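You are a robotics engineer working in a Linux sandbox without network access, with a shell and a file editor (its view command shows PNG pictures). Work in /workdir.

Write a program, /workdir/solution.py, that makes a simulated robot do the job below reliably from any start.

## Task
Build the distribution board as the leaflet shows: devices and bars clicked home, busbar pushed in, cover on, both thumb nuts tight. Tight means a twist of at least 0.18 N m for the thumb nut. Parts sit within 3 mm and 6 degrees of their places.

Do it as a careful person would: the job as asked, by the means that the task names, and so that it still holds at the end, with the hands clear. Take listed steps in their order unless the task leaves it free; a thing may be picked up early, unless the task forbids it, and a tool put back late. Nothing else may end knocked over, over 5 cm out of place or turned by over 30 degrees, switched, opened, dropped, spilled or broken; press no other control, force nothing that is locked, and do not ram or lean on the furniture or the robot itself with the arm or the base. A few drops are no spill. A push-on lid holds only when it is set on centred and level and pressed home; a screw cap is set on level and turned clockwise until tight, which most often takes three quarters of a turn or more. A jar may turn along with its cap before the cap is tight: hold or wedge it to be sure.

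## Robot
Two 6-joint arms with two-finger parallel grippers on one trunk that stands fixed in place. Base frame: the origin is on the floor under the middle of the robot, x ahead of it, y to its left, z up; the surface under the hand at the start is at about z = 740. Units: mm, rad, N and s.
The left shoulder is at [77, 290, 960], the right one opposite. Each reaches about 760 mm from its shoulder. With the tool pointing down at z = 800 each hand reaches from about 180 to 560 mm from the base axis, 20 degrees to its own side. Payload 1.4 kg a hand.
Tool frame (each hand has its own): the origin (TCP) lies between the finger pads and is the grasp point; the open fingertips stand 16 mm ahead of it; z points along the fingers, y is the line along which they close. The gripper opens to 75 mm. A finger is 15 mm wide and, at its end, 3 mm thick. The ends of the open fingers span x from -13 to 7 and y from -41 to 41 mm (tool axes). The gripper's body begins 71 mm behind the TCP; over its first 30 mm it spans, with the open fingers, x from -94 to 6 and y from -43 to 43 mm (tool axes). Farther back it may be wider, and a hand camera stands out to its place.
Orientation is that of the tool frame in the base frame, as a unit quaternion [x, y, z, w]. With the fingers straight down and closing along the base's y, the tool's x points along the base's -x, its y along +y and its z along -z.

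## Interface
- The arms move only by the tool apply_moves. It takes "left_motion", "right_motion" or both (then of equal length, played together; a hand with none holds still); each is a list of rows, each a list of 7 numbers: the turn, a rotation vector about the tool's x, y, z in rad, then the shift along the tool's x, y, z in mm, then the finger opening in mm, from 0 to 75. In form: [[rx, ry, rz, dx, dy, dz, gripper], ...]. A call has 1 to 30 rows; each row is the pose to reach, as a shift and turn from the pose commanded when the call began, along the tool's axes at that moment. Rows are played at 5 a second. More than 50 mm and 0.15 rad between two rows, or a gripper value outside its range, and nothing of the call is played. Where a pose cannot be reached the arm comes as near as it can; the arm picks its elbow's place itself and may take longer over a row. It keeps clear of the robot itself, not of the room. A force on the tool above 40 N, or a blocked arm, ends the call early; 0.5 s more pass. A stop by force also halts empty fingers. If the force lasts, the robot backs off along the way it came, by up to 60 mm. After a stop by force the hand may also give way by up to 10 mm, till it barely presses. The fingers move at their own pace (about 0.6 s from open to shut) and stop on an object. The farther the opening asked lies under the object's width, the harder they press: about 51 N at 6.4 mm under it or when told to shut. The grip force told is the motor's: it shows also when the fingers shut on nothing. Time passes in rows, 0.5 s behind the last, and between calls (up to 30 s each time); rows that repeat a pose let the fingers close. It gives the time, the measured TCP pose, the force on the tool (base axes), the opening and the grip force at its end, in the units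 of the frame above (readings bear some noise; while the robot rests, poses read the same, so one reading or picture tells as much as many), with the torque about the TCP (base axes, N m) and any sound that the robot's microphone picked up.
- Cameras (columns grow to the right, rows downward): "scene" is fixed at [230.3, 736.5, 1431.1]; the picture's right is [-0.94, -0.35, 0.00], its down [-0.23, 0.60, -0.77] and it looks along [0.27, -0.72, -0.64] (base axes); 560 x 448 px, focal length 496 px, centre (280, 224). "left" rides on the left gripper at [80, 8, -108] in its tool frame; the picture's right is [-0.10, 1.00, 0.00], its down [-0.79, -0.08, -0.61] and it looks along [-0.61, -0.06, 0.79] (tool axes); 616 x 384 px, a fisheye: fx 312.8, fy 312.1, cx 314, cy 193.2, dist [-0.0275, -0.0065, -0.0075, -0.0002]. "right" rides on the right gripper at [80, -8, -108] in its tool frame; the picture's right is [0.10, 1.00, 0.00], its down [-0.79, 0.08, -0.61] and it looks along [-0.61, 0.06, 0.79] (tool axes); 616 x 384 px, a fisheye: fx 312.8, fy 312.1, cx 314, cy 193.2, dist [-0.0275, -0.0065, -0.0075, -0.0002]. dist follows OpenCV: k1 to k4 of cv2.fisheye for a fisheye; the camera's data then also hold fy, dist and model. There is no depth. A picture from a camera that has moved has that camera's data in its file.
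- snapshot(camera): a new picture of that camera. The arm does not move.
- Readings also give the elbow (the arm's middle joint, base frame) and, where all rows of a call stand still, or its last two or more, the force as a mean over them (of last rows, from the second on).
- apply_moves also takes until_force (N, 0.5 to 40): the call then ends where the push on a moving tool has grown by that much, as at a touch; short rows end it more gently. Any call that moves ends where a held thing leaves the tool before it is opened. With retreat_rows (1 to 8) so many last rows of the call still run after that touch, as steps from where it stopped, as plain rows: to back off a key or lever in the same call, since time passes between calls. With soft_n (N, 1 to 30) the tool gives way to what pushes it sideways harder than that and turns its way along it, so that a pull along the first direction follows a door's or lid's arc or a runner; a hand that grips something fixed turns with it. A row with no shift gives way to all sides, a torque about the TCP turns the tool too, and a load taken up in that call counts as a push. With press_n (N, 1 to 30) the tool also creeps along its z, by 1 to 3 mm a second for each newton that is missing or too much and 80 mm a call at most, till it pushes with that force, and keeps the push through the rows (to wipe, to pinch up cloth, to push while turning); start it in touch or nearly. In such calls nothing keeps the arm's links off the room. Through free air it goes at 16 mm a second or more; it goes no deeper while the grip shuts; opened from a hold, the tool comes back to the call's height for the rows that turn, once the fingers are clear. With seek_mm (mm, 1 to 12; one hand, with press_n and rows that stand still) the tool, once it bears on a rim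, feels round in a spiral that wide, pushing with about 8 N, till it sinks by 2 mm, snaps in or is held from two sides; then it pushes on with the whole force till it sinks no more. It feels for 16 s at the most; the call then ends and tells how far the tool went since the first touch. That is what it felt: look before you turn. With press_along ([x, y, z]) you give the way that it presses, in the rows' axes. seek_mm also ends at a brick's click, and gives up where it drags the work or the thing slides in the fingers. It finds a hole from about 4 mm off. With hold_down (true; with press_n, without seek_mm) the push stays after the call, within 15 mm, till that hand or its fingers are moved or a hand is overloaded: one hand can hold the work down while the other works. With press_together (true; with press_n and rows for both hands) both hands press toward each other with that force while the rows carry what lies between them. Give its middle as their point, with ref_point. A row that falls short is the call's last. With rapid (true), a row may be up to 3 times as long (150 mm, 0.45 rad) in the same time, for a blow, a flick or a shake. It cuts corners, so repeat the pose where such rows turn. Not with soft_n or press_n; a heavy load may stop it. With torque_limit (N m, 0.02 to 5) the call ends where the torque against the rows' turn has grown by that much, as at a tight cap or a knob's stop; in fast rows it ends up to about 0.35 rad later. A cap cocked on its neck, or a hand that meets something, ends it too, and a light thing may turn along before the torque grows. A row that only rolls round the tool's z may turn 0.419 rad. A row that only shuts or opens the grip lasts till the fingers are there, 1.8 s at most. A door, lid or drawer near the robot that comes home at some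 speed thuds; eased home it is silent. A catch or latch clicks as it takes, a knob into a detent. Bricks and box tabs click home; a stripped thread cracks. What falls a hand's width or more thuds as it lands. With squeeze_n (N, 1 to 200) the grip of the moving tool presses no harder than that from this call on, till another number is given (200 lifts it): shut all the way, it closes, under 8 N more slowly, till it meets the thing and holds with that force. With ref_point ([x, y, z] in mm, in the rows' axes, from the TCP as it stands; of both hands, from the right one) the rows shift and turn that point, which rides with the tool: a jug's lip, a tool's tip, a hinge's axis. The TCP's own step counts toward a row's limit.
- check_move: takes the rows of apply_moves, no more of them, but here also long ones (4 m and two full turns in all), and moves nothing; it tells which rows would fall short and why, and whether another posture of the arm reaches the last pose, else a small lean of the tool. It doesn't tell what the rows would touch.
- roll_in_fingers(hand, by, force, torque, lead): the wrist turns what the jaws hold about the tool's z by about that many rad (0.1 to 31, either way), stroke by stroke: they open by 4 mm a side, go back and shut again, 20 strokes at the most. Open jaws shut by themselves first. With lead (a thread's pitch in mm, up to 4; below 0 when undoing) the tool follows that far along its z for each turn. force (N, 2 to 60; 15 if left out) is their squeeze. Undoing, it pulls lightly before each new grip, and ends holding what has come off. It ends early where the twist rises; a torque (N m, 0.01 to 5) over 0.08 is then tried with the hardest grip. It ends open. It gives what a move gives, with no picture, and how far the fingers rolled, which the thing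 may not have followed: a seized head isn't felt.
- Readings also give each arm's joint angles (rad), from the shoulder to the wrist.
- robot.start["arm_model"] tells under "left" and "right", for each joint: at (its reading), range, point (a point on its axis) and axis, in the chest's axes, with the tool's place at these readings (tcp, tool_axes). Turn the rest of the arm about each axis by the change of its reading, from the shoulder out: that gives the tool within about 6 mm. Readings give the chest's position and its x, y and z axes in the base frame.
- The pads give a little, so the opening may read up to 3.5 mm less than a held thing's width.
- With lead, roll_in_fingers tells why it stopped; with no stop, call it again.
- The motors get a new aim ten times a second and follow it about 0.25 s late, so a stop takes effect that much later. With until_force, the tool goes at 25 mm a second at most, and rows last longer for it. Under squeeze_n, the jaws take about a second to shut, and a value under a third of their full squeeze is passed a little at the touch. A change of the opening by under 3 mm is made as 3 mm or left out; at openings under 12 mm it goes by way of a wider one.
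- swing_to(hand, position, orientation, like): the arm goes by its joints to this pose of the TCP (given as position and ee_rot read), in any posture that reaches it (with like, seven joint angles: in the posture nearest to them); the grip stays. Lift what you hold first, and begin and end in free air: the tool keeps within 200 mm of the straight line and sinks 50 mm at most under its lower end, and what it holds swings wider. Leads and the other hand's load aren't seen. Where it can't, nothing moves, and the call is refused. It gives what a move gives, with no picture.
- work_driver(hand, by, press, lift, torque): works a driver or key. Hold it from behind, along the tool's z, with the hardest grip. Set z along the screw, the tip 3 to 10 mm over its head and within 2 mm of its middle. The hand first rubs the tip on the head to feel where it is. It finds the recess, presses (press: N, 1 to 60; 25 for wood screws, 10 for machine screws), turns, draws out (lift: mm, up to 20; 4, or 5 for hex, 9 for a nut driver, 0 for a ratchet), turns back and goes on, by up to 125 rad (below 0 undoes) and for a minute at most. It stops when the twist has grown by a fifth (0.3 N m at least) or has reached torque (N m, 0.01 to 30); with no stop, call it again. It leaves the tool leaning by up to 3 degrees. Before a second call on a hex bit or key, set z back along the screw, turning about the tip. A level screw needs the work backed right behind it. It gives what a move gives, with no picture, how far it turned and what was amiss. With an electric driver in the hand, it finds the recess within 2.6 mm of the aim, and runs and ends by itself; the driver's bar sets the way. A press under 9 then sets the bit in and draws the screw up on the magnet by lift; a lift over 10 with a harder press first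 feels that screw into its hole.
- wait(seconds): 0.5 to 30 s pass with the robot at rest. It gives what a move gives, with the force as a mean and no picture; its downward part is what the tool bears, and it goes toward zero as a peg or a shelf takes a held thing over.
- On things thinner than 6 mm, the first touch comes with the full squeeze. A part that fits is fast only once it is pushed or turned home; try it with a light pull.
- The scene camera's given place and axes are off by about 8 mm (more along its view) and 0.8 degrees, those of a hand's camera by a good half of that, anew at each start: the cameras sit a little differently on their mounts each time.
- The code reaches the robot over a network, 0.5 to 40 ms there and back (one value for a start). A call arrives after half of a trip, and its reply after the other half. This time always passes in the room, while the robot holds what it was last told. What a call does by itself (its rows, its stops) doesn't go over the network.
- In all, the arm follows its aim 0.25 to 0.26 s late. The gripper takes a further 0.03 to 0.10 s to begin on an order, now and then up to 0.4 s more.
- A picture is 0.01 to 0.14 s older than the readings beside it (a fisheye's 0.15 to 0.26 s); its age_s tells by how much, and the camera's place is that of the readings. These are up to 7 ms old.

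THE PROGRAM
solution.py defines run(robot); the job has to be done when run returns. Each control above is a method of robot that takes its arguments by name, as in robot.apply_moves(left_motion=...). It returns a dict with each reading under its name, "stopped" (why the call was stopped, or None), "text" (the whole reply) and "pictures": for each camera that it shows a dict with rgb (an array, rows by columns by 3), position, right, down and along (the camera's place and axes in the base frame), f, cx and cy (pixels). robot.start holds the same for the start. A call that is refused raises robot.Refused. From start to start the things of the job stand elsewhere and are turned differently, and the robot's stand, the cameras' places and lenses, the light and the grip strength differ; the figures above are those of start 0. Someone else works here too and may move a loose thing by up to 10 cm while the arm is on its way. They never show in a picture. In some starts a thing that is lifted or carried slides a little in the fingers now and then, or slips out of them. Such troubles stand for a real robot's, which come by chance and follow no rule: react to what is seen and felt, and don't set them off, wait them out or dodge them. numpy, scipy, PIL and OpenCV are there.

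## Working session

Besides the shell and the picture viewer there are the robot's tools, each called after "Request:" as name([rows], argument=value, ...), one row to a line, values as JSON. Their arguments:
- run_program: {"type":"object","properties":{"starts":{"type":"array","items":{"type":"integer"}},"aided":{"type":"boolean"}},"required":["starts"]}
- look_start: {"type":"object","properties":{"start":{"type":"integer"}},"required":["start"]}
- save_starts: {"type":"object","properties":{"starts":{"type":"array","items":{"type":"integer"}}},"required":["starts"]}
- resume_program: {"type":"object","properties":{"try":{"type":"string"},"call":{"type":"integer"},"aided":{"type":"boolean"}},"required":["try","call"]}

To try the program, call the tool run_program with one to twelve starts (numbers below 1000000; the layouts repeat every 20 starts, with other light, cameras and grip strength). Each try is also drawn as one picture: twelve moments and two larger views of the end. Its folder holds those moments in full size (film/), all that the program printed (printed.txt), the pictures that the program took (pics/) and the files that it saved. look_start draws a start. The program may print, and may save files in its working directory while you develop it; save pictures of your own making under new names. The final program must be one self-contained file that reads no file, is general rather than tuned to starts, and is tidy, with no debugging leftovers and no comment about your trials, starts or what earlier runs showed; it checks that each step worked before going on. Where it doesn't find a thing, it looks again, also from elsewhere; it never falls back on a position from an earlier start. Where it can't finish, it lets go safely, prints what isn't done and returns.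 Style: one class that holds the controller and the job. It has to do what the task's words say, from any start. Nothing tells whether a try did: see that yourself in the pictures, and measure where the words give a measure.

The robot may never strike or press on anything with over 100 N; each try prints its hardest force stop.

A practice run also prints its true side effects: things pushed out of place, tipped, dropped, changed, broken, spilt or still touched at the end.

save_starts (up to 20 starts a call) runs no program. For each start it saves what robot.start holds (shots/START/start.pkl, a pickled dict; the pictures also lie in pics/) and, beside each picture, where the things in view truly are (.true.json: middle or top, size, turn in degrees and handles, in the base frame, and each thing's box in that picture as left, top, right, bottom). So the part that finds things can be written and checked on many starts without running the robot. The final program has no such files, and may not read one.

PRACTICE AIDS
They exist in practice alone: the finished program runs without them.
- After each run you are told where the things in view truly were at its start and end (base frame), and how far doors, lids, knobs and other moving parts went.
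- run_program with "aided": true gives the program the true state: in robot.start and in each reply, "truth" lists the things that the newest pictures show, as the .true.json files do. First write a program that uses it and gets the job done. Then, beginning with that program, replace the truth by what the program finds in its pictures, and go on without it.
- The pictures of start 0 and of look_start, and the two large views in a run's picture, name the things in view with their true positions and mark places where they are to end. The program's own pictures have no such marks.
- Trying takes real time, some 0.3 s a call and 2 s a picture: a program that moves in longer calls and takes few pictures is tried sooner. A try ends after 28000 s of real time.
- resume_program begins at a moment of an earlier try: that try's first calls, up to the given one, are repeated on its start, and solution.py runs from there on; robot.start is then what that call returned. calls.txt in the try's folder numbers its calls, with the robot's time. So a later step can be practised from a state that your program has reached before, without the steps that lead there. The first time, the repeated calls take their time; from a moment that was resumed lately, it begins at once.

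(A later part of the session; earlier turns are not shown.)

```bash
cd /workdir && cat src/a_geom.py src/b_models.py
```

```text
import itertools
from types import SimpleNamespace as Record

import cv2
import numpy as np
from scipy import ndimage
from scipy.spatial.transform import Rotation

# ---------------------------------------------------------------- poses (4 x 4, mm)

X, Y, Z = np.eye(3)


def turn(axis, degrees):
    """Pose that turns about an axis through the origin."""
    return twist(np.r_[0, 0, 0, np.radians(degrees) * np.asarray(axis, float)])


def shift(x=0.0, y=0.0, z=0.0):
    pose = np.eye(4)
    pose[:3, 3] = x, y, z
    return pose


def twist(step):
    """Pose from a shift followed by a rotation vector."""
    pose = shift(*step[:3])
    pose[:3, :3] = cv2.Rodrigues(np.array(step[3:], float))[0]
    return pose


def untwist(pose):
    return np.concatenate([pose[..., :3, 3], Rotation.from_matrix(pose[..., :3, :3]).as_rotvec()], -1)


def frame(axes, origin):
    pose = shift(*origin)
    pose[:3, :3] = Rotation.from_matrix(axes).as_matrix()
    return pose


def inverse(pose):
    return np.linalg.inv(pose)


def carry(pose, points):
    return np.asarray(points, float) @ pose[:3, :3].T + pose[:3, 3]


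def apart(one, other):
    """Distance in mm and angle in degrees between two poses."""
    cosine = (np.trace(one[:3, :3].T @ other[:3, :3]) - 1) / 2
    return np.linalg.norm(one[:3, 3] - other[:3, 3]), np.degrees(np.arccos(np.clip(cosine, -1, 1)))


def dot(one, other):
    return (one * other).sum(-1)


def unit(vectors):
    return vectors / (np.linalg.norm(vectors, axis=-1, keepdims=True) + 1e-12)


# ---------------------------------------------------------------- fisheye lens


def lens_of(picture):
    return Record(focal=np.array([picture["f"], picture["fy"]]), centre=np.array([picture["cx"], picture["cy"]]),
                  dist=np.array(picture["dist"]), size=picture["rgb"].shape[1::-1])


def bend(lens, angle):
    square = angle * angle
    k = lens.dist
    return 1 + square * (k[0] + square * (k[1] + square * (k[2] + square * k[3])))


def project(lens, points):
    """Pixels of points that are given in the camera's frame."""
    radius = np.hypot(points[..., 0], points[..., 1]) + 1e-9
    angle = np.minimum(np.arctan2(radius, points[..., 2]), 1.35)
    return points[..., :2] * (angle * bend(lens, angle) / radius)[..., None] * lens.focal + lens.centre - 0.5


def rays(lens, pixels):
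    """Directions in the camera's frame of pixels."""
    flat = (np.asarray(pixels, float) + 0.5 - lens.centre) / lens.focal
    radius = np.linalg.norm(flat, axis=-1) + 1e-9
    angle = radius
    for _ in range(6):
        angle = np.minimum(radius / bend(lens, angle), 1.35)
    return np.concatenate([flat * (np.sin(angle) / radius)[..., None], np.cos(angle)[..., None]], -1)


# ---------------------------------------------------------------- shapes made of painted boxes


def box(paint, x, y, z, pose=None):
    """A box from its ranges; a single number stands for a range around zero."""
    ranges = np.array([r if np.iterable(r) else (-r, r) for r in (x, y, z)], float)
    middle = (np.eye(4) if pose is None else pose) @ shift(*ranges.mean(1))
    return [(paint, middle, np.abs(ranges[:, 1] - ranges[:, 0]) / 2)]


def prism(paint, sides, radius, z, pose=None):
    """A regular prism along z with the given corner radius, as crossed boxes."""
    pose = np.eye(4) if pose is None else pose
    half = np.pi / sides
    return [piece for k in range(sides // 2) for piece in
            box(paint, radius * np.cos(half), radius * np.sin(half), z, pose @ turn(Z, 360 * k / sides))]


def shape(pieces, spacing=2.0):
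    """Collects boxes and samples the creases and paint borders of their union."""
    form = Record(paint=np.array([PAINTS.index(p[0]) for p in pieces]), half=np.array([p[2] for p in pieces]),
                  centre=np.array([p[1][:3, 3] for p in pieces]), axes=np.array([p[1][:3, :3] for p in pieces]))
    samples = []
    for index, (_, pose, half) in enumerate(pieces):
        for along, one, other in itertools.product(range(3), (-1, 1), (-1, 1)):
            if half[along] < 0.6:
                continue
            count = max(1, int(2 * half[along] / spacing))
            a, b = (along + 1) % 3, (along + 2) % 3
            corner = pose[:3, 3] + one * half[a] * pose[:3, a] + other * half[b] * pose[:3, b]
            for step in ((np.arange(count) + 0.5) / count * 2 - 1) * half[along]:
                samples.append([corner + step * pose[:3, along], pose[:3, along], one * pose[:3, a],
                                other * pose[:3, b], [index, a * 2 + (one > 0), b * 2 + (other > 0)]])
    samples = np.array(samples)
    point, _, a, b = samples[:, :4].transpose(1, 0, 2)
    inner, side_a, side_b, outer = (paint_at(form, point + 0.02 * (i * a + j * b))
                                    for i, j in ((-1, -1), (1, -1), (-1, 1), (1, 1)))
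    flat = (outer < 0) & (((side_a == inner) & (side_b < 0)) | ((side_b == inner) & (side_a < 0)))
    buried = (side_a >= 0) & (side_b >= 0) & (outer >= 0)
    samples = samples[~flat & ~buried]
    _, first = np.unique(np.round(samples[:, 0] / 0.7), axis=0, return_index=True)
    form.points, form.tangents, form.source = samples[first, 0], samples[first, 1], samples[first, 4].astype(int)
    corners = np.array(list(itertools.product((-1, 1), repeat=3)))
    form.corners = (np.einsum("bij,bkj->bki", form.axes, corners * form.half[:, None]) + form.centre[:, None])
    form.low, form.high = form.corners.min((0, 1)), form.corners.max((0, 1))
    form.solid = form.half.min(1) > 0.3
    return form


def gaps(form, points):
    """Signed distances of points (rows) to each box (columns)."""
    local = np.abs(points @ form.axes.T - (form.centre[:, None] @ form.axes).T) - form.half.T[:, None]
    return np.sqrt((np.maximum(local, 0) ** 2).sum(0)) + np.minimum(local.max(0), 0)


def paint_at(form, points):
    inside = gaps(form, points) < 0
    last = inside.shape[1] - 1 - inside[:, ::-1].argmax(1)
    return np.where(inside.any(1), form.paint[last], -1)


def cast(form, pose, directions):
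    """Range, paint and normal where rays from the origin first meet a shape at a pose."""
    axes = (pose[:3, :3] @ form.axes).astype(np.float32)
    start = -np.einsum("bi,bij->jb", carry(pose, form.centre), axes).astype(np.float32)[:, None]
    slope = directions.astype(np.float32) @ axes.transpose(2, 1, 0)
    slope[np.abs(slope) < 1e-7] = 1e-7
    middle, reach = -start / slope, form.half.T.astype(np.float32)[:, None] / np.abs(slope)
    entry = middle - reach
    near = entry.max(0)
    near[(near > (middle + reach).min(0)) | (near < 0)] = np.inf
    rows, hit = np.arange(len(directions)), near.argmin(1)
    face = entry[:, rows, hit].argmax(0)
    normal = -np.sign(slope[face, rows, hit])[:, None] * axes[hit, :, face]
    return near[rows, hit], form.paint[hit], normal
# ---------------------------------------------------------------- the board and its parts
# Board frame: x along the rail to the right, y away from the robot, z up from the plate. Parts have the same axes.

COLOURS = {
    "table": (185, 135, 90), "plate": (170, 173, 172), "steel": (190, 190, 190), "slate": (75, 75, 76),
    "grey": (135, 135, 136), "black": (48, 47, 46), "white": (225, 220, 208), "red": (190, 42, 38),
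    "blue": (48, 85, 175), "green": (45, 135, 60), "yellow": (215, 175, 40), "orange": (235, 120, 35),
    "brown": (120, 68, 42), "brass": (195, 150, 60), "copper": (190, 105, 55),
}
PAINTS = list(COLOURS)
TABLE_TOP = 740.0
PLATE = 8.0


def rim(paint, x, y, z, wall):
    """Four walls around an opening, from their outer ranges."""
    return (box(paint, x, (y[0], y[0] + wall), z) + box(paint, x, (y[1] - wall, y[1]), z)
            + box(paint, (x[0], x[0] + wall), y, z) + box(paint, (x[1] - wall, x[1]), y, z))


def board_pieces():
    pieces = box("plate", 150, 85, (-PLATE, 0)) + box("steel", (-104.5, 118), 17.3, (0, 7))
    pieces += box("slate", (-114, -104.5), 25.5, (0, 35))
    for x in range(-90, 100, 25):
        pieces += box("slate", (x - 7, x + 7), 3, (6.9, 7.1))
    for x in (-29, 55):
        pieces += box("slate", (x - 6, x + 6), (-78, -40), (0, 20))
    for side in (-1, 1):
        pieces += rim("black", sorted((24 * side, 86.5 * side)), (53.8, 74.2), (0, 3.5), 2.8)
        pieces += prism("steel", 6, 7.5, (0, 49), shift(133 * side) @ turn(Z, 30))
        pieces += box("steel", 2.4, 2.4, (49, 63), shift(133 * side))
    return pieces


BOARD = shape(board_pieces())
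TABLE = shape(box("table", (100, 1000), 900, (TABLE_TOP - 50, TABLE_TOP)), spacing=500)
TRUNK = shape(box("grey", 120, 130, (0, 1100)) + box("grey", (-60, 115), 350, (850, 1000)), spacing=500)


def rail_body(paint, half_width, half_length=38, height=46):
    """A housing with the notch that takes the rail."""
    return (box(paint, half_width, half_length, (5, height)) + box(paint, half_width, (-half_length, -18), (0, 5))
            + box(paint, half_width, (18, half_length), (0, 5)))


def device_pieces(half_width, nose, lever):
    half_lever = half_width - 3.4
    return (rail_body("white", half_width) + CLIP + box(nose, half_width - 0.3, 22.3, (46, 68))
            + box("black", half_lever - 0.6, (-15, 1), (67.9, 68.2)) + box(lever, half_lever, (-15.6, -9.3), (68, 75))
            + box("white", half_width - 1.2, (10.5, 19.8), (67.9, 68.2)))


def kind(name, pieces, marks, holds, stances, twins=1):
    """A sort of part. Marks are the paints that give it away, holds are (closing axis, width, finger places),
    stances are the ways it can rest on the table, and twins is its symmetry about z."""
    form = shape(pieces)
    return Record(name=name, pieces=pieces, form=form, marks=marks, holds=holds, middle=(form.low + form.high) / 2,
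                  stances=[shift(z=-carry(stance, form.corners)[..., 2].min()) @ stance for stance in stances],
                  twins=[turn(Z, 360 * k / twins) for k in range(twins)])


def device(name, half_width, nose, lever, marks, extra=()):
    places = [(x, 0, 59.5) for x in np.arange(-6.0, 6.1, 3) * (half_width // 8)]
    return kind(name, device_pieces(half_width, nose, lever) + list(extra), marks, [(Y, 44.6, places)], ON_RAIL)


def breaker(colour):
    return device(colour + " breaker", 8.8, colour, "grey" if colour == "black" else "black", [colour])


def terminal_bar(name, colour):
    return kind(name, box(colour, 28, 7, (0, 15.5)) + box("brass", 25, 3.4, (15.5, 21.5)), [colour],
                [(X, 56, [(0, y, z) for y in (-3, 0, 3) for z in (8, 11, 14)]), (Z, 21.5, [(0, 0, 10.7), (0, 3, 10.7),
                                                                                         (0, -3, 10.7)])],
                [UPRIGHT, turn(X, 90)], twins=2)


UPRIGHT = np.eye(4)
ON_RAIL = [UPRIGHT, turn(Y, -90), turn(Y, 90)]
CLIP = box("yellow", 5, (-39.6, -38), (0, 3))

MAIN_SWITCH = device("main switch", 17.7, "red", "red", ["red"])
LEAKAGE_BREAKER = device("earth leakage breaker", 17.7, "white", "blue", ["white"],
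                         box("orange", (5, 14), (3, 9), (68, 70.3)))
YELLOW, BLUE, GREEN, BLACK = (breaker(colour) for colour in ("yellow", "blue", "green", "black"))
NEUTRAL_BAR, EARTH_BAR = terminal_bar("neutral bar", "blue"), terminal_bar("earth bar", "green")
SOCKET = kind("arrester socket", rail_body("white", 8.8) + CLIP
              + [piece for side in (-1, 1) for piece in box("grey", 8.8, sorted((17.8 * side, 22 * side)), (46, 62))
                 + box("grey", sorted((7 * side, 8.8 * side)), 17.8, (46, 54.5))],
              ["white"], [(Y, 44, [(x, 0, z) for x in (-6, -3, 0, 3, 6) for z in (57, 59)])], ON_RAIL)
END_STOP = kind("end stop", rail_body("brown", 4.9, 26, 34), ["brown"],
                [(Y, 52, [(x, 0, z) for x in (-8, -5, -2, 0, 2, 5, 8) for z in (17, 25)])], ON_RAIL[:2], twins=2)
CARTRIDGE = kind("arrester cartridge", box("orange", 6.3, 17, (0, 32)) + box("green", 3.5, 7, (31.9, 32.2)), ["orange"],
                 [(Y, 34, [(x, 0, z) for x in (-6, -3, 0, 3, 6) for z in (16, 27, 29)]),
                  (Z, 32, [(x, 0, 16) for x in (-3, 0, 3)])], ON_RAIL[:2], twins=2)
BUSBAR = kind("busbar", box("grey", 63, 5, (0, 14)) + box("grey", 8, (-24, -5), (0, 14))
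              + [piece for x in range(-54, 55, 18) for piece in box("copper", (x - 3, x + 3), (5, 16), (6, 8))],
              ["grey"], [(X, 16, [(0, y, z) for y in (-16, -19) for z in (9, 11)])], [UPRIGHT])
COVER = kind("cover", [piece for side in (-1, 1) for piece in box("white", 147, sorted((23.5 * side, 58 * side)), (0, 2.5))
                       + box("white", sorted((105 * side, 147 * side)), 23.5, (0, 2.5))
                       + box("slate", 23, sorted((42.5 * side, 53.5 * side)), (2.5, 22.5))
                       + box("yellow", sorted((28 * side, 143 * side)), (-55, -45), (2.4, 2.6))],
             ["white"], [(Y, 11, [(x, y, 13) for x in (0,) for y in (-48, 48)])], [UPRIGHT])
NUT = kind("thumb nut", prism("black", 12, 13.1, (1.5, 12.5)) + prism("black", 6, 6, (0, 1.5)), ["black"],
           [(Y, 25.3, [(-1, 0, 8.5)])], [UPRIGHT], twins=12)

# The leaflet's steps: each part with its seat on the board.
RAIL_LEVEL = 2.0
LEAFLET = [(NEUTRAL_BAR, shift(-55.2, 64)), (EARTH_BAR, shift(55.2, 64)),
           (MAIN_SWITCH, shift(-86.5, 0, RAIL_LEVEL)), (LEAKAGE_BREAKER, shift(-50.5, 0, RAIL_LEVEL)),
           *((sort, shift(-23.5 + 18 * k, 0, RAIL_LEVEL)) for k, sort in enumerate((YELLOW, BLUE, GREEN, BLUE, BLACK, GREEN))),
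           (SOCKET, shift(84.5, 0, RAIL_LEVEL)), (END_STOP, shift(98.5, 0, RAIL_LEVEL)),
           (CARTRIDGE, shift(84.5, 0, RAIL_LEVEL + 46)), (BUSBAR, shift(12.5, -43, 20)), (COVER, shift(z=49)),
           (NUT, shift(-133, 0, 51.5)), (NUT, shift(133, 0, 51.5))]
```

```bash
cd /workdir && cat src/c_vision.py
```

```text
# ---------------------------------------------------------------- the gripper, in the tool frame

FINGER_FRONT = 6.5
FINGER = np.array([[16, -4.5, 2.2], [14, -6.5, 3.0], [2, -17.3, 5.1], [-10, -25.2, 7.2], [-46, -50.5, 22.0],
                   [-52, -58, 23.0], [-65, -92, 23.5]])  # sections: z, rear x, thickness
PAD_GIVE = 2.1  # how far shut fingers press into each other


def finger_sections(opening, side):
    return np.array([[(x, side * (opening / 2 + y), z) for x in (rear, FINGER_FRONT) for y in (0, thick)]
                     for z, rear, thick in FINGER])


def gripper_mask(lens, mount, opening):
    """Pixels that show neither the gripper nor the dark rim of the lens."""
    hidden = np.zeros(lens.size[::-1], np.uint8)
    lumps = [[(x, y + d, z) for x in (-90, -40, 0) for d in (0, 11) for z in (-62, -100)] for y in range(-44, 44, 11)]
    lumps.append([(x, y - opening / 2, z) for x in (-12, 7) for y in (-23, 0, 36) for z in (-58, -75)])
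    for side in (-1, 1):
        sections = finger_sections(opening, side)
        lumps += [np.vstack(pair) for pair in zip(sections, sections[1:])]
    for lump in lumps:
        pixels = project(lens, carry(inverse(mount), lump))
        cv2.fillConvexPoly(hidden, cv2.convexHull(np.round(pixels).astype(np.int32)), 1)
    rim = np.ones_like(hidden)
    cv2.circle(rim, tuple(int(c) for c in lens.centre), int(lens.focal[0] * 0.985), 0, -1)
    return cv2.dilate(hidden | rim, np.ones((5, 5), np.uint8), borderValue=1) == 0


# ---------------------------------------------------------------- colours and edges


def tones(rgb):
    """Log brightness and two log colour ratios."""
    red, green, blue = np.moveaxis(np.log(np.asarray(rgb, np.float32) + 14), -1, 0)
    return np.stack([(red + green + blue) / 3, 2 * (red - green), 1.2 * (red + green - 2 * blue) / 2], -1)


EDGE_WEIGHT = 0.3  # neighbouring samples of an edge err alike, so each counts little
PAINT_TONES = tones([COLOURS[name] for name in PAINTS])


def sample(image, pixels):
    pixels = np.asarray(pixels, np.float32)
    flat = pixels.reshape(-1, 2)
    padded = np.vstack([flat, np.zeros((-len(flat) % 1024, 2), np.float32)]).reshape(-1, 1024, 2)
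    values = cv2.remap(image, padded, None, cv2.INTER_LINEAR, borderMode=cv2.BORDER_REPLICATE)
    return values.reshape(padded.size // 2, -1)[:len(flat)].reshape(pixels.shape[:-1] + image.shape[2:])


def in_sight(view, pixels):
    column, row = np.round(np.moveaxis(pixels, -1, 0)).astype(int)
    return view.clear[np.clip(row, 0, view.clear.shape[0] - 1), np.clip(column, 0, view.clear.shape[1] - 1)]


def cast_scene(scene, directions):
    """Like cast, for a list of (shape, pose in the camera's frame); rays that miss get the table's paint."""
    count = len(directions)
    reach, paint, normal = np.full(count, np.inf), np.zeros(count, int), np.zeros((count, 3))
    owner = np.full(count, -1)
    for index, (form, pose) in enumerate(scene):
        middle = carry(pose, (form.low + form.high) / 2)
        aimed = np.flatnonzero(np.linalg.norm(np.cross(directions, middle), axis=1)
                               < np.linalg.norm(form.high - form.low) / 2)
        if len(aimed):
            near, colour, facing = cast(form, pose, directions[aimed])
            first = near < reach[aimed]
            rows = aimed[first]
            reach[rows], paint[rows], normal[rows], owner[rows] = near[first], colour[first], facing[first], index
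    return reach, paint, normal, owner


def visible_edges(view, form, pose, others=(), spacing=3.0):
    """The edge samples of a shape that the view should show, with the contrast to expect across them."""
    points = carry(pose, form.points)
    pixels = project(view.lens, points)
    ahead = project(view.lens, points + form.tangents @ pose[:3, :3].T) - pixels
    length = np.linalg.norm(ahead, axis=1)
    across = unit(ahead)[:, ::-1] * (1, -1)
    keep = np.flatnonzero(in_sight(view, pixels) & (length * np.linalg.norm(points, axis=1) > 90))
    offsets = np.array([-2.2, -0.3, 0.3, 2.2])
    cells = np.c_[np.round(pixels[keep] / spacing), form.source[keep]].astype(int)
    keep = keep[np.unique(cells @ np.array([1, 1 << 10, 1 << 20, 1 << 28, 1 << 31]), return_index=True)[1]]
    if not len(keep):
        return Record(index=keep, across=np.zeros((0, 2)), contrast=np.zeros((0, 3)), trust=np.zeros(0))
    probes = pixels[keep, None] + offsets[:, None] * across[keep, None]
    reach, paint, normal, owner = (v.reshape(len(keep), 4, *v.shape[1:]) for v in
                                   cast_scene([(form, pose), *others], rays(view.lens, probes).reshape(-1, 3)))
    distance = np.linalg.norm(points[keep], axis=1)

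    def alike(i, j):
        return (paint[:, i] == paint[:, j]) & ((normal[:, i] * normal[:, j]).sum(1) > 0.7) & (owner[:, i] == owner[:, j])

    close = np.abs(reach[:, 1:3] - distance[:, None]) < 0.012 * distance[:, None] + 0.5
    shown = close.any(1) & (reach[:, 1:3].min(1) > 0.975 * distance - 1) & ~alike(1, 2)
    painted = paint[:, 1] != paint[:, 2]
    wide = np.where(painted, (paint[:, 0] == paint[:, 1]) & (paint[:, 2] == paint[:, 3]), alike(0, 1) & alike(2, 3))
    shown &= wide & in_sight(view, probes).all(1)
    contrast = PAINT_TONES[paint[:, 2]] - PAINT_TONES[paint[:, 1]]
    trust = np.where(np.linalg.norm(contrast, axis=1) > 0.3, 1.0, 0.5)
    return Record(index=keep[shown], across=across[keep[shown]], contrast=contrast[shown], trust=trust[shown])


def edge_strength(step, contrast):
    """How well changes of tone fit the expected contrasts."""
    light, hue = contrast[..., 0], np.linalg.norm(contrast[..., 1:], axis=-1)
    along = (step[..., 1:] * unit(contrast[..., 1:])).sum(-1)
    bright = np.where(np.abs(light) > 0.6, np.maximum(step[..., 0] * np.sign(light), 0),
                      np.abs(step[..., 0]) * np.where(hue > 0.45, 0.5, 0.8))
    return np.where(hue > 0.45, np.maximum(along + np.minimum(bright, np.maximum(3 * along + 0.1, 0)), 0),
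                    bright * np.exp(-np.linalg.norm(step[..., 1:], axis=-1) ** 2 / (0.1 + 2 * hue + bright) ** 2))


def find_edges(view, pixels, across, contrast, reach):
    """Offsets along the normals to the best fitting edges of the picture, and their strengths from 0 to 1."""
    steps = np.arange(-reach - 1.5, reach + 1.6, 0.5)
    line = pixels[:, None] + steps[:, None] * across[:, None]
    along = across[:, None, ::-1] * (1.2, -1.2)
    profile = (sample(view.smooth, line) + sample(view.smooth, line + along) + sample(view.smooth, line - along)) / 3
    tone = tones(profile)
    strength = edge_strength(tone[:, 4:] - tone[:, :-4], contrast[:, None]) * in_sight(view, line[:, 2:-2])
    steps = steps[3:-3]
    peak = (strength[:, 1:-1] >= strength[:, :-2]) & (strength[:, 1:-1] > strength[:, 2:])
    merit = peak * strength[:, 1:-1] / (strength[:, 1:-1] + 0.25) * np.exp(-0.5 * (steps / reach) ** 2)
    best, rows = merit.argmax(1), np.arange(len(pixels))
    found = strength[rows, best + 1] * (merit[rows, best] > 0)
    # The place of the edge is taken from the plain colours, where blur is symmetric.
    change = profile[:, 4:] - profile[:, :-4]
    slope = np.maximum((change * unit(change[rows, best + 1])[:, None]).sum(-1), 0)
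    window = np.clip(best[:, None] + 1 + np.arange(-3, 4), 0, slope.shape[1] - 1)
    weight = slope[rows[:, None], window]
    weight = np.maximum(weight - 0.5 * weight.max(1, keepdims=True), 0) + 1e-6
    offset = (weight * (window - 1)).sum(1) / weight.sum(1) * 0.5 + steps[0]
    return offset, found ** 2 / (found ** 2 + 0.08 ** 2)


def pixel_slopes(lens, points, across):
    """Change of the pixels along their normals per shift (mm) and turn (rad) of points in the camera's frame."""
    here = project(lens, points)
    slide = np.stack([((project(lens, points + 0.05 * axis) - here) * across).sum(1) / 0.05 for axis in (X, Y, Z)], 1)
    return np.c_[slide, np.cross(points, slide)]


def adjoint(pose):
    """Turns a small shift and turn in a pose's own frame into one in the outer frame."""
    matrix = np.kron(np.eye(2), pose[:3, :3])
    matrix[:3, 3:] = np.cross(pose[:3, 3], pose[:3, :3].T).T
    return matrix


def edge_terms(view, form, pose, edges, reach):
    """Slopes (per step in the shape's own frame), offsets and weights that pull a shape onto the picture's edges."""
    if len(edges.index) < 3:
        return np.zeros((0, 6)), np.zeros(0), np.zeros(0)
    points = carry(pose, form.points[edges.index])
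    offset, strength = find_edges(view, project(view.lens, points), edges.across, edges.contrast, reach)
    return pixel_slopes(view.lens, points, edges.across) @ adjoint(pose), offset, strength * edges.trust


def robust(miss, scale):
    return 1 / (1 + (miss / scale) ** 2) ** 2


def firmness(frame_in_shape, millimetres, degrees):
    """How firmly a shape's pose is known, from its spreads along and about the axes of some frame."""
    weights = np.r_[np.broadcast_to(millimetres, 3), np.radians(np.broadcast_to(degrees, 3))] ** -2.0
    change = adjoint(inverse(frame_in_shape))
    return (change.T * weights) @ change


def fit_pose(views, form, pose, reaches, others=(), firm=None, expected=None):
    """Pulls a shape onto the edges of some pictures, against a firmness that holds it to an expected pose.
    Also tells how many of its edges were found, and how firmly they fix it."""
    firm = firmness(np.eye(4), 30, 10) if firm is None else firm
    for reach in reaches:
        terms, wanted = [], 10
        for view in views:
            into = inverse(view.camera)
            edges = visible_edges(view, form, into @ pose, [(other, into @ place) for other, place in others])
            terms.append(edge_terms(view, form, into @ pose, edges, reach))
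            wanted += edges.trust.sum()
        slopes, offsets, weights = (np.concatenate(column) for column in zip(*terms))
        back = np.zeros(6) if expected is None else untwist(inverse(pose) @ expected)
        step = np.zeros(6)
        for widen in (1.5, 1.5, 1, 1, 1):
            pull = weights * robust(slopes @ step - offsets, widen * max(reach / 2, 0.8))
            sharpness = EDGE_WEIGHT * (slopes.T * pull) @ slopes + firm
            step = np.linalg.solve(sharpness, EDGE_WEIGHT * (slopes.T * pull) @ offsets + firm @ back)
        pose = pose @ twist(step)
    return Record(pose=pose, score=pull.sum() / wanted, count=wanted, firm=sharpness)


def finger_outline(opening):
    """Points on the outline of the fingers as their camera sees it, with its direction and outward side."""
    opening = opening if opening > 1 else -PAD_GIVE
    depths = np.arange(15.0, -44, -2)
    rear, thick = (np.interp(-depths, -FINGER[:, 0], FINGER[:, column]) for column in (1, 2))
    samples = []
    for side in (-1, 1):
        lines = [(np.c_[0 * depths + FINGER_FRONT, side * (opening / 2 + thick), depths], side * Y)]
        if opening > 40:
            lines.append((np.c_[rear, 0 * depths + side * opening / 2, depths][1:], -X))
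        for line, outward in lines:
            samples += [(p, t, outward) for p, t in zip(line, unit(np.gradient(line, axis=0)))]
        samples += [((FINGER_FRONT, side * (opening / 2 + 1.1), FINGER[0, 0]), Y, Z)] * 4
    return np.array(samples).transpose(1, 0, 2)


def fit_mount(views, nominal):
    """The camera's true place on the tool, from the outline of the fingers in its pictures."""
    prior = np.diag(np.array([5, 5, 8, 0.008, 0.008, 0.008]) ** -2.0)
    tool = inverse(nominal)
    for reach in (24, 20, 14, 10, 6, 4, 3, 2, 2):
        terms = []
        for view in views:
            points, tangents, outward = finger_outline(view.opening)
            pixels, ahead, beyond = (project(view.lens, carry(tool, points + 0.1 * d)) for d in (0, tangents, outward))
            across = unit(ahead - pixels)[:, ::-1] * (1, -1)
            across *= np.sign(dot(beyond - pixels, across))[:, None]
            terms.append((pixel_slopes(view.lens, carry(tool, points), across),
                          *find_edges(view, pixels, across, np.tile(X, (len(points), 1)), reach)))
        slopes, offsets, weights = (np.concatenate(column) for column in zip(*terms))
        step = np.zeros(6)
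        for _ in range(5):
            pull = weights * robust(slopes @ step - offsets, max(reach / 2, 0.8))
            step = np.linalg.solve((slopes.T * pull) @ slopes + prior,
                                   (slopes.T * pull) @ offsets - prior @ untwist(tool @ nominal))
        tool = twist(step) @ tool
    return inverse(tool), pull.mean()


def rough_board_poses(view):
    """Likely poses of the board, from where the picture shows grey amid the table's colour."""
    tone = tones(view.smooth)
    warmth = np.clip((tone[..., 1] + tone[..., 2] - 0.45) / 0.25, -1, 1).astype(np.float32)
    ring = np.array([(x, y) for x in np.linspace(-1, 1, 13) for y in (-1, 1)]
                    + [(x, y) for x in (-1, 1) for y in np.linspace(-0.75, 0.75, 6)])
    points = np.vstack([np.c_[ring * (142, 77), 0 * ring[:, 0]], np.c_[ring * (160, 95), 0 * ring[:, 0] - PLATE]])
    places = np.array([(x, y, TABLE_TOP + PLATE) for x in range(380, 620, 6) for y in range(-220, 140, 6)])
    found = []
    for yaw in range(-114, -64, 3):
        pixels = project(view.lens, carry(inverse(view.camera), carry(turn(Z, yaw), points) + places[:, None]))
        score = (sample(warmth, pixels) * in_sight(view, pixels)) @ np.repeat((-1, 1), len(ring))
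        found.append((score.max(), shift(*places[score.argmax()]) @ turn(Z, yaw)))
    return [pose for _, pose in sorted(found, key=lambda entry: -entry[0])[:3]]
```

```bash
cd /workdir && cat src/d_arm.py src/m_job.py
```

```text
# ---------------------------------------------------------------- the arm
# Its angles are: heading, shoulder, elbow, wrist pitch, wrist sway and roll.

JOINTS = [0, 1, 3, 4, 5, 6]
# How far the readings may be off: joint offsets, sag of shoulder, pitch and sway, the arm's foot, the tool.
ERROR_SPREAD = np.r_[np.radians([1.0, 0.7, 0.7, 4.0, 1.5, 4.0, 0.4, 0.9, 0.7]),
                     4.0, 4.0, 4.0, np.radians([0.5, 0.5, 0.01]), 1.5, 1.5, 2.0, np.radians([0.5, 0.5, 0.5])]


def chain_of(model, chest):
    """The measures and angle limits of an arm from the robot's model of it."""
    point, axis = np.array(model["point"])[JOINTS] + chest, np.array(model["axis"])[JOINTS]
    tool = frame(np.transpose(model["tool_axes"]), model["tcp"] + chest)
    wrist = point[5] + axis[5] * (axis[5] @ (point[4] - point[5]))
    chain = Record(foot=np.r_[point[0, :2], point[1, 2]], lead=np.linalg.norm((point[1] - point[0])[:2]),
                   links=np.linalg.norm(np.diff([*point[1:4], wrist], axis=0), axis=1),
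                   wrist=carry(inverse(tool), wrist))
    angles = angles_of(chain, tool)
    nudged = tool_pose(chain, angles + 0.01 * np.eye(6))
    sense = np.sign((untwist(nudged @ inverse(tool))[:, 3:] * axis).sum(1))
    travel = np.array(model["range"])[JOINTS] - np.array(model["at"])[JOINTS, None]
    chain.limits = np.sort(angles[:, None] + sense[:, None] * travel).T
    return chain


def joint_points(chain, angles):
    """Places of shoulder, elbow, pitch joint and wrist."""
    heading, slopes = angles[..., :1], np.cumsum(angles[..., 1:4], -1)[..., None]
    outward = np.cos(heading) * X + np.sin(heading) * Y
    links = chain.links[:, None] * (np.sin(slopes) * outward[..., None, :] + np.cos(slopes) * Z)
    return np.cumsum(np.concatenate([(chain.foot + chain.lead * outward)[..., None, :], links], -2), -2)


def tool_pose(chain, angles):
    points = joint_points(chain, angles)
    heading, sway, roll = angles[..., :1], angles[..., 4:5], angles[..., 5:]
    side, link = np.cos(heading) * Y - np.sin(heading) * X, unit(points[..., 3, :] - points[..., 2, :])
    back, ahead = np.cross(side, link), np.cos(sway) * link + np.sin(sway) * side
    front = np.cos(roll) * back + np.sin(roll) * np.cross(ahead, back)
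    pose = np.zeros(angles.shape[:-1] + (4, 4)) + np.eye(4)
    pose[..., :3, :3] = np.stack([front, np.cross(ahead, front), ahead], -1)
    pose[..., :3, 3] = points[..., 3, :] - pose[..., :3, :3] @ chain.wrist
    return pose


def angles_of(chain, pose):
    """The inverse of tool_pose; out of reach the arm comes out stretched."""
    wrist = pose[..., :3, :3] @ chain.wrist + pose[..., :3, 3] - chain.foot
    front, ahead = pose[..., :3, 0], pose[..., :3, 2]
    outward = unit(wrist * (1, 1, 0))
    side = np.cross(Z, outward)
    link = unit(ahead - dot(ahead, side)[..., None] * side)
    joint = wrist - chain.links[2] * link
    far, high, (upper, fore) = dot(joint, outward) - chain.lead, joint[..., 2], chain.links[:2]
    elbow = np.arccos(np.clip((far ** 2 + high ** 2 - upper ** 2 - fore ** 2) / (2 * upper * fore), -1, 1))
    shoulder = np.arctan2(far, high) - np.arctan2(fore * np.sin(elbow), upper + fore * np.cos(elbow))
    pitch = np.pi - np.arctan2(dot(link, outward), -link[..., 2]) - shoulder - elbow
    back = np.cross(side, link)
    return np.stack([np.arctan2(outward[..., 1], outward[..., 0]), shoulder, elbow, pitch,
                     np.arcsin(dot(ahead, side)), np.arctan2(dot(front, np.cross(ahead, back)), dot(front, back))], -1)


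def slack(chain, angles):
    """Radians to the nearest joint limit; a nearly stretched elbow counts as one."""
    room = np.minimum(angles - chain.limits[0], chain.limits[1] - angles).min(-1)
    return np.minimum(room, angles[..., 2] - 0.42)


def joint_errors(errors, angles):
    loads = np.sin([angles[..., 1] - 0.6, angles[..., 1:4].sum(-1), angles[..., 4]])
    return errors[:6] + np.moveaxis(loads, 0, -1) * errors[6:9] @ np.eye(6)[[1, 3, 4]]


def foot_error(chain, errors):
    return shift(*chain.foot) @ twist(errors[9:15]) @ shift(*-chain.foot)


def true_pose(chain, errors, angles):
    """Where the tool really is when the motors read these angles."""
    return foot_error(chain, errors) @ tool_pose(chain, angles + joint_errors(errors, angles)) @ twist(errors[15:])


def motor_angles(chain, errors, pose):
    """The inverse of true_pose."""
    angles = angles_of(chain, inverse(foot_error(chain, errors)) @ pose @ inverse(twist(errors[15:])))
    return angles - joint_errors(errors, angles - joint_errors(errors, angles))


def calibrate(arms, board):
    """Fits both arms' errors to their sightings of the board, and returns the board's pose."""
    size = len(ERROR_SPREAD)
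    for _ in range(4):
        matrix = np.diag(np.r_[1e-4, 1e-4, 1, np.tile(ERROR_SPREAD ** -2, len(arms))])
        pull = -np.concatenate([np.zeros(3)] + [arm.errors / ERROR_SPREAD ** 2 for arm in arms])
        for number, arm in enumerate(arms):
            if not arm.sightings:
                continue
            angles, seen, whiten = (np.array(column) for column in zip(*arm.sightings))

            def misses(errors, pose):
                steps = untwist(inverse(pose) @ true_pose(arm.chain, errors, angles) @ arm.mount @ seen)
                return (whiten @ steps[..., None])[..., 0]

            miss = misses(arm.errors, board)
            slopes = np.stack([misses(arm.errors, board @ twist(step)) - miss for step in 1e-4 * np.eye(6)[[0, 1, 5]]]
                              + [misses(arm.errors + step, board) - miss for step in 1e-4 * np.eye(size)], -1) / 1e-4
            weighted = slopes / np.sqrt(1 + dot(miss, miss) / 25)[:, None, None]
            rows = np.r_[0:3, 3 + number * size + np.arange(size)]
            matrix[np.ix_(rows, rows)] += np.einsum("nki,nkj->ij", weighted, slopes)
            pull[rows] -= np.einsum("nki,nk->i", weighted, miss)
        step = np.linalg.solve(matrix, pull)
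        board = board @ twist([step[0], step[1], 0, 0, 0, step[2]])
        for arm, change in zip(arms, step[3:].reshape(-1, size)):
            arm.errors = arm.errors + change
    return board


# ---------------------------------------------------------------- keeping clear of things


def finger_balls(opening):
    """Points (x, y, z, 0) on both fingers."""
    depths = np.r_[16:-12:-4.0, -14:-66:-8.0]
    rear, thick = (np.interp(-depths, -FINGER[:, 0], FINGER[:, column]) for column in (1, 2))
    return np.array([(x, side * (opening / 2 + y), z, 0) for side in (-1, 1) for z, r, t in zip(depths, rear, thick)
                     for x in np.linspace(r, FINGER_FRONT, 3 + int(-r / 12)) for y in (0, t)])


def hand_balls(camera):
    """Balls (x, y, z, radius) that cover the gripper's body, its motor and the camera."""
    body = [(x, y, z, 10) for x in np.linspace(-85, -5, 6) for y in np.linspace(-35, 35, 5) for z in (-73, -88)]
    motor = [(-44, 0, z, 32) for z in (-115, -140)]
    return np.array(body + motor + [(90, camera[1], -114, 23), (62, 0, -118, 12), (40, 0, -118, 12), (15, 0, -118, 12)])


def arm_balls(chain, angles):
    """Balls in the base frame that cover the forearm and the wrist."""
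    points = joint_points(chain, angles)
    blend = np.array([[0, 1, 0, 0], [0, 0.7, 0.3, 0], [0, 0.45, 0.55, 0], [0, 0.2, 0.8, 0], [0, 0, 1, 0], [0, 0, 0, 1]])
    return np.c_[blend @ points, [45, 40, 40, 40, 45, 55]]


def solids_of(items):
    """All the solid boxes of some (shape, pose) pairs."""
    return Record(centre=np.vstack([carry(pose, form.centre[form.solid]) for form, pose in items]),
                  axes=np.vstack([pose[:3, :3] @ form.axes[form.solid] for form, pose in items]),
                  half=np.vstack([form.half[form.solid] for form, _ in items]))


def clearance(solids, balls, enough=25.0):
    """The least gap between balls and solids, if it is less than enough."""
    low, high = (balls[:, :3] - balls[:, 3:]).min(0), (balls[:, :3] + balls[:, 3:]).max(0)
    extent = (np.abs(solids.axes) @ solids.half[..., None])[..., 0] + enough
    near = ((solids.centre + extent > low) & (solids.centre - extent < high)).all(1)
    if not near.any():
        return enough
    nearby = Record(centre=solids.centre[near], axes=solids.axes[near], half=solids.half[near])
    return min(enough, (gaps(nearby, balls[:, :3]) - balls[:, 3:]).min())


# ---------------------------------------------------------------- ways to hold a part

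PAD = np.array([-1.0, 0, 9])  # the middle of a fingertip's pad
PAD_POINTS = np.array([(x, 0, z) for z in np.arange(15.0, -12, -2) for x in np.arange(6.0, -26, -2)
                       if x > np.interp(-z, -FINGER[:, 0], FINGER[:, 1])])


def grips_of(sort):
    """Tool poses in a part's frame that hold it, each with its width and the area that the pads touch."""
    grips = []
    own = solids_of([(sort.form, np.eye(4))])
    for axis, width, places in sort.holds:
        ahead = -X if axis[2] else -Z
        square = frame(np.c_[np.cross(axis, ahead), axis, ahead], (0, 0, 0))
        balls = np.vstack([finger_balls(width + 5), hand_balls((0, 0, 0))])
        for place, pitch, flip in itertools.product(places, range(-180, 180, 4), (0, 180)):
            pose = shift(*place) @ turn(axis, pitch) @ square @ turn(Z, flip) @ shift(*-PAD)
            if pose[2, 2] > 0.3:
                continue
            touch = min((gaps(own, carry(pose, PAD_POINTS + side * (width / 2 - 1) * Y)).min(1) < 0).sum()
                        for side in (-1, 1))
            if touch >= 10 and clearance(own, np.c_[carry(pose, balls[:, :3]), balls[:, 3]]) > 1.0:
                grips.append(Record(pose=pose, width=width, area=4.0 * touch))
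    return grips
# ---------------------------------------------------------------- the controller

DOWN = turn(Y, 180)


def aimed_cameras(target, direction, distance, spins):
    """Camera poses, at several spins, that look along a direction and show a target clear of the shut fingers."""
    ahead = unit(np.asarray(direction, float))
    across = unit(np.cross(ahead, Y if abs(ahead[1]) < 0.9 else X))
    sight = frame(np.c_[across, np.cross(ahead, across), ahead], target - distance * ahead)
    return np.array([sight @ turn(Z, spin) @ turn(X, -19) for spin in spins])


class BoardBuilder:
    """Drives the two arms and builds the distribution board."""

    def __init__(self, robot):
        self.robot = robot
        self.reading = robot.start
        self.arms = [self.new_arm("right", -1), self.new_arm("left", 1)]
        self.board = shift(500, -50, TABLE_TOP + PLATE) @ turn(Z, -90)
        self.leaflet = (shape(box("white", (0, 150), 260, (0, 330)), spacing=500), shift(670, -70, TABLE_TOP) @ turn(Y, 25))
        self.parts = []

    def new_arm(self, name, side):
        start = self.robot.start
        picture = start["pictures"][name]
        arm = Record(name=name, side=side, errors=np.zeros(len(ERROR_SPREAD)), sightings=[], held=None,
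                     chain=chain_of(start["arm_model"][name], np.array(start["chest position"])),
                     opening=start[name + "_width"], lens=lens_of(picture))
        arm.aim = self.read_pose(arm)
        axes = np.transpose([picture[key] for key in ("right", "down", "along")])
        arm.mount = inverse(arm.aim) @ frame(axes, picture["position"])
        arm.balls = hand_balls(arm.mount[:3, 3])
        return arm

    # ---- readings

    def read(self, arm, what):
        return np.array(self.reading[f"{arm.name}_{what}"], float)

    def read_pose(self, arm):
        return frame(Rotation.from_quat(self.read(arm, "ee_rot")).as_matrix(), self.read(arm, "position"))

    def angles(self, arm):
        return angles_of(arm.chain, self.read_pose(arm))

    def tool(self, arm):
        return true_pose(arm.chain, arm.errors, self.angles(arm))

    # ---- moving

    def play(self, arm, path, opening=None, **options):
        """Plays rows of motor angles; tells whether they all ran."""
        arm.opening = arm.opening if opening is None else opening
        poses = tool_pose(arm.chain, np.array(path))
        for first in range(0, len(poses), 18):
            steps = untwist(inverse(arm.aim) @ poses[first:first + 18])
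            rows = np.c_[steps[:, 3:], steps[:, :3], np.full(len(steps), arm.opening)].tolist()
            self.reading = self.robot.apply_moves(**{arm.name + "_motion": rows}, **options)
            arm.aim = poses[first:first + 18][-1]
            self.log_move(arm, rows, options)  # dev
            if self.reading["stopped"]:
                arm.aim = self.read_pose(arm)
                return False
        return True

    def joint_line(self, arm, start, goal, step=44.0):
        """Rows of angles from one posture to another, each within the robot's limits for a row."""
        fine = tool_pose(arm.chain, np.linspace(start, goal, 21))
        steps = untwist(inverse(fine[:-1]) @ fine[1:])
        effort = np.maximum(np.linalg.norm(steps[:, :3], axis=1) / step, np.linalg.norm(steps[:, 3:], axis=1) / 0.13)
        total = np.r_[0, np.cumsum(effort + 1e-6)]
        shares = np.interp(np.linspace(0, total[-1], int(total[-1]) + 2)[1:], total, np.linspace(0, 1, 21))
        return start + shares[:, None] * (goal - start)

    def obstacles(self, without=()):
        things = [(TABLE, np.eye(4)), (TRUNK, np.eye(4)), self.leaflet, (BOARD, self.board)]
        return things + [(part.form, part.pose) for part in self.parts if part.pose is not None
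                         and not any(part is other for other in without)]

    def gap(self, arm, angles, solids, balls):
        """The clearance of the arm, with balls that ride on its tool, at some motor angles."""
        riding = np.c_[carry(true_pose(arm.chain, arm.errors, angles), balls[:, :3]), balls[:, 3]]
        return min(clearance(solids, riding), clearance(solids, arm_balls(arm.chain, angles + arm.errors[:6])))

    def travel(self, arm, goal, opening=None):
        """Moves through free air to a posture; tells whether a way was found and the arm got there."""
        start = angles_of(arm.chain, arm.aim)
        solids = solids_of(self.obstacles())
        openings = {arm.opening, arm.opening if opening is None else opening}
        balls = np.vstack([arm.balls] + [finger_balls(width)[::3] for width in openings])
        ends = [self.gap(arm, angles, solids, balls) for angles in (start, goal)]
        for rise in (0, 40, 80, 130, 190):
            corners = [start] + [self.raised(arm, angles, rise) for angles in (start, goal) if rise] + [goal]
            path = np.vstack([self.joint_line(arm, *leg) for leg in zip(corners, corners[1:])])
            checks = np.vstack([self.joint_line(arm, *leg, step=15) for leg in zip(corners, corners[1:])])
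            tips = tool_pose(arm.chain, np.vstack([start, goal, checks]))[:, :3, 3]
            needed = np.minimum(20, np.min([gap - 1 + 0.15 * np.linalg.norm(tips[2:] - tip, axis=1)
                                            for gap, tip in zip(ends, tips)], 0))
            if all(self.gap(arm, angles, solids, balls) >= need for angles, need in zip(checks, needed)):
                return self.play(arm, path, opening)
        return False

    def raised(self, arm, angles, rise):
        """A posture with the tool higher up, drawn in and turned as far as the joints demand."""
        pose = shift(z=rise) @ tool_pose(arm.chain, angles)
        inward = unit((arm.chain.foot - pose[:3, 3]) * (1, 1, 0))
        for drawn in range(0, 200, 15):
            higher = angles_of(arm.chain, shift(*drawn * inward) @ pose)
            if higher[2] > 0.42:
                break
        return np.clip(higher, arm.chain.limits[0] + 0.05, arm.chain.limits[1] - 0.05)

    def park(self, arm):
        return self.travel(arm, motor_angles(arm.chain, arm.errors, shift(250, 470 * arm.side, 980) @ DOWN), 0)

    # ---- looking

    def snap(self, arm):
        """Takes a picture with a hand's camera, once the arm has come to rest."""
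        self.play(arm, [angles_of(arm.chain, arm.aim)])
        reply = self.robot.snapshot(camera=arm.name)
        opening = float(self.read(arm, "width"))
        view = Record(arm=arm, lens=arm.lens, opening=opening, angles=self.angles(arm), camera=self.tool(arm) @ arm.mount,
                      smooth=cv2.GaussianBlur(reply["pictures"][arm.name]["rgb"].astype(np.float32), (0, 0), 0.6),
                      clear=gripper_mask(arm.lens, arm.mount, opening))
        self.log_view(view, reply)  # dev
        return view

    def look_at(self, arm, target, direction, distance):
        """Takes a picture of a point from a direction, or returns None where the arm cannot."""
        tools = aimed_cameras(np.asarray(target, float), direction, distance, range(0, 360, 12)) @ inverse(arm.mount)
        postures = motor_angles(arm.chain, arm.errors, tools)
        postures = postures[slack(arm.chain, postures) > 0.08]
        solids, balls = solids_of(self.obstacles()), np.vstack([arm.balls, finger_balls(0)[::3]])
        for angles in sorted(postures, key=lambda posture: np.abs(posture - self.angles(arm)).max()):
            if self.gap(arm, angles, solids, balls) > 15 and self.travel(arm, angles, 0):
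                return self.snap(arm)
        return None

    def sight_board(self, view):
        """Finds the board in a view and refines the arms' calibration with it."""
        arm, best = view.arm, Record(score=0)
        guesses = [self.board] if arm.sightings else []
        for attempt in range(10):
            if attempt == len(guesses):
                guesses += [view.camera @ turn(axis, degrees) @ inverse(view.camera) @ pose
                            for pose in rough_board_poses(view)[:2]
                            for axis, degrees in ((X, 0), (X, 1), (Y, 1), (X, -1), (Y, -1))]
            best = max(best, fit_pose([view], BOARD, guesses[attempt], (14, 10, 7, 5, 3, 2, 2)), key=lambda fit: fit.score)
            if best.score > 0.55:
                break
        self.log("board", arm.name, attempt, best.score, best.pose[:3, 3])  # dev
        if best.score < 0.5:
            return False
        spread = np.linalg.inv(best.firm) + np.linalg.inv(firmness(np.eye(4), 0.7, 0.1))
        arm.sightings.append((view.angles, inverse(view.camera) @ best.pose, np.linalg.cholesky(np.linalg.inv(spread)).T))
        self.board = calibrate(self.arms, self.board)
        return True

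    def calibrate_arm(self, arm):
        """Finds the camera's place on the hand and the errors of the arm's readings."""
        outlines = []
        for opening in (75, 0):
            self.travel(arm, motor_angles(arm.chain, arm.errors, shift(300, 400 * arm.side, 950) @ DOWN), opening)
            self.play(arm, [angles_of(arm.chain, arm.aim)] * 3)
            outlines.append(self.snap(arm))
            outlines[-1].clear = np.ones_like(outlines[-1].clear)
        nominal = arm.mount  # dev
        arm.mount, score = fit_mount(outlines, arm.mount)
        self.log("mount", arm.name, score, untwist(inverse(nominal) @ arm.mount) * [1, 1, 1, 57, 57, 57])  # dev
        for x, y, distance in ((0.5, -0.3, 350), (0.9, -0.8, 300), (0.9, 0.1, 300), (0.2, 0.4, 290), (0, -0.4, 280),
                               (0.2, -1.0, 280)):
            view = self.look_at(arm, self.board[:3, 3], (x, y * arm.side, -1), distance)
            if view:
                self.sight_board(view)
```

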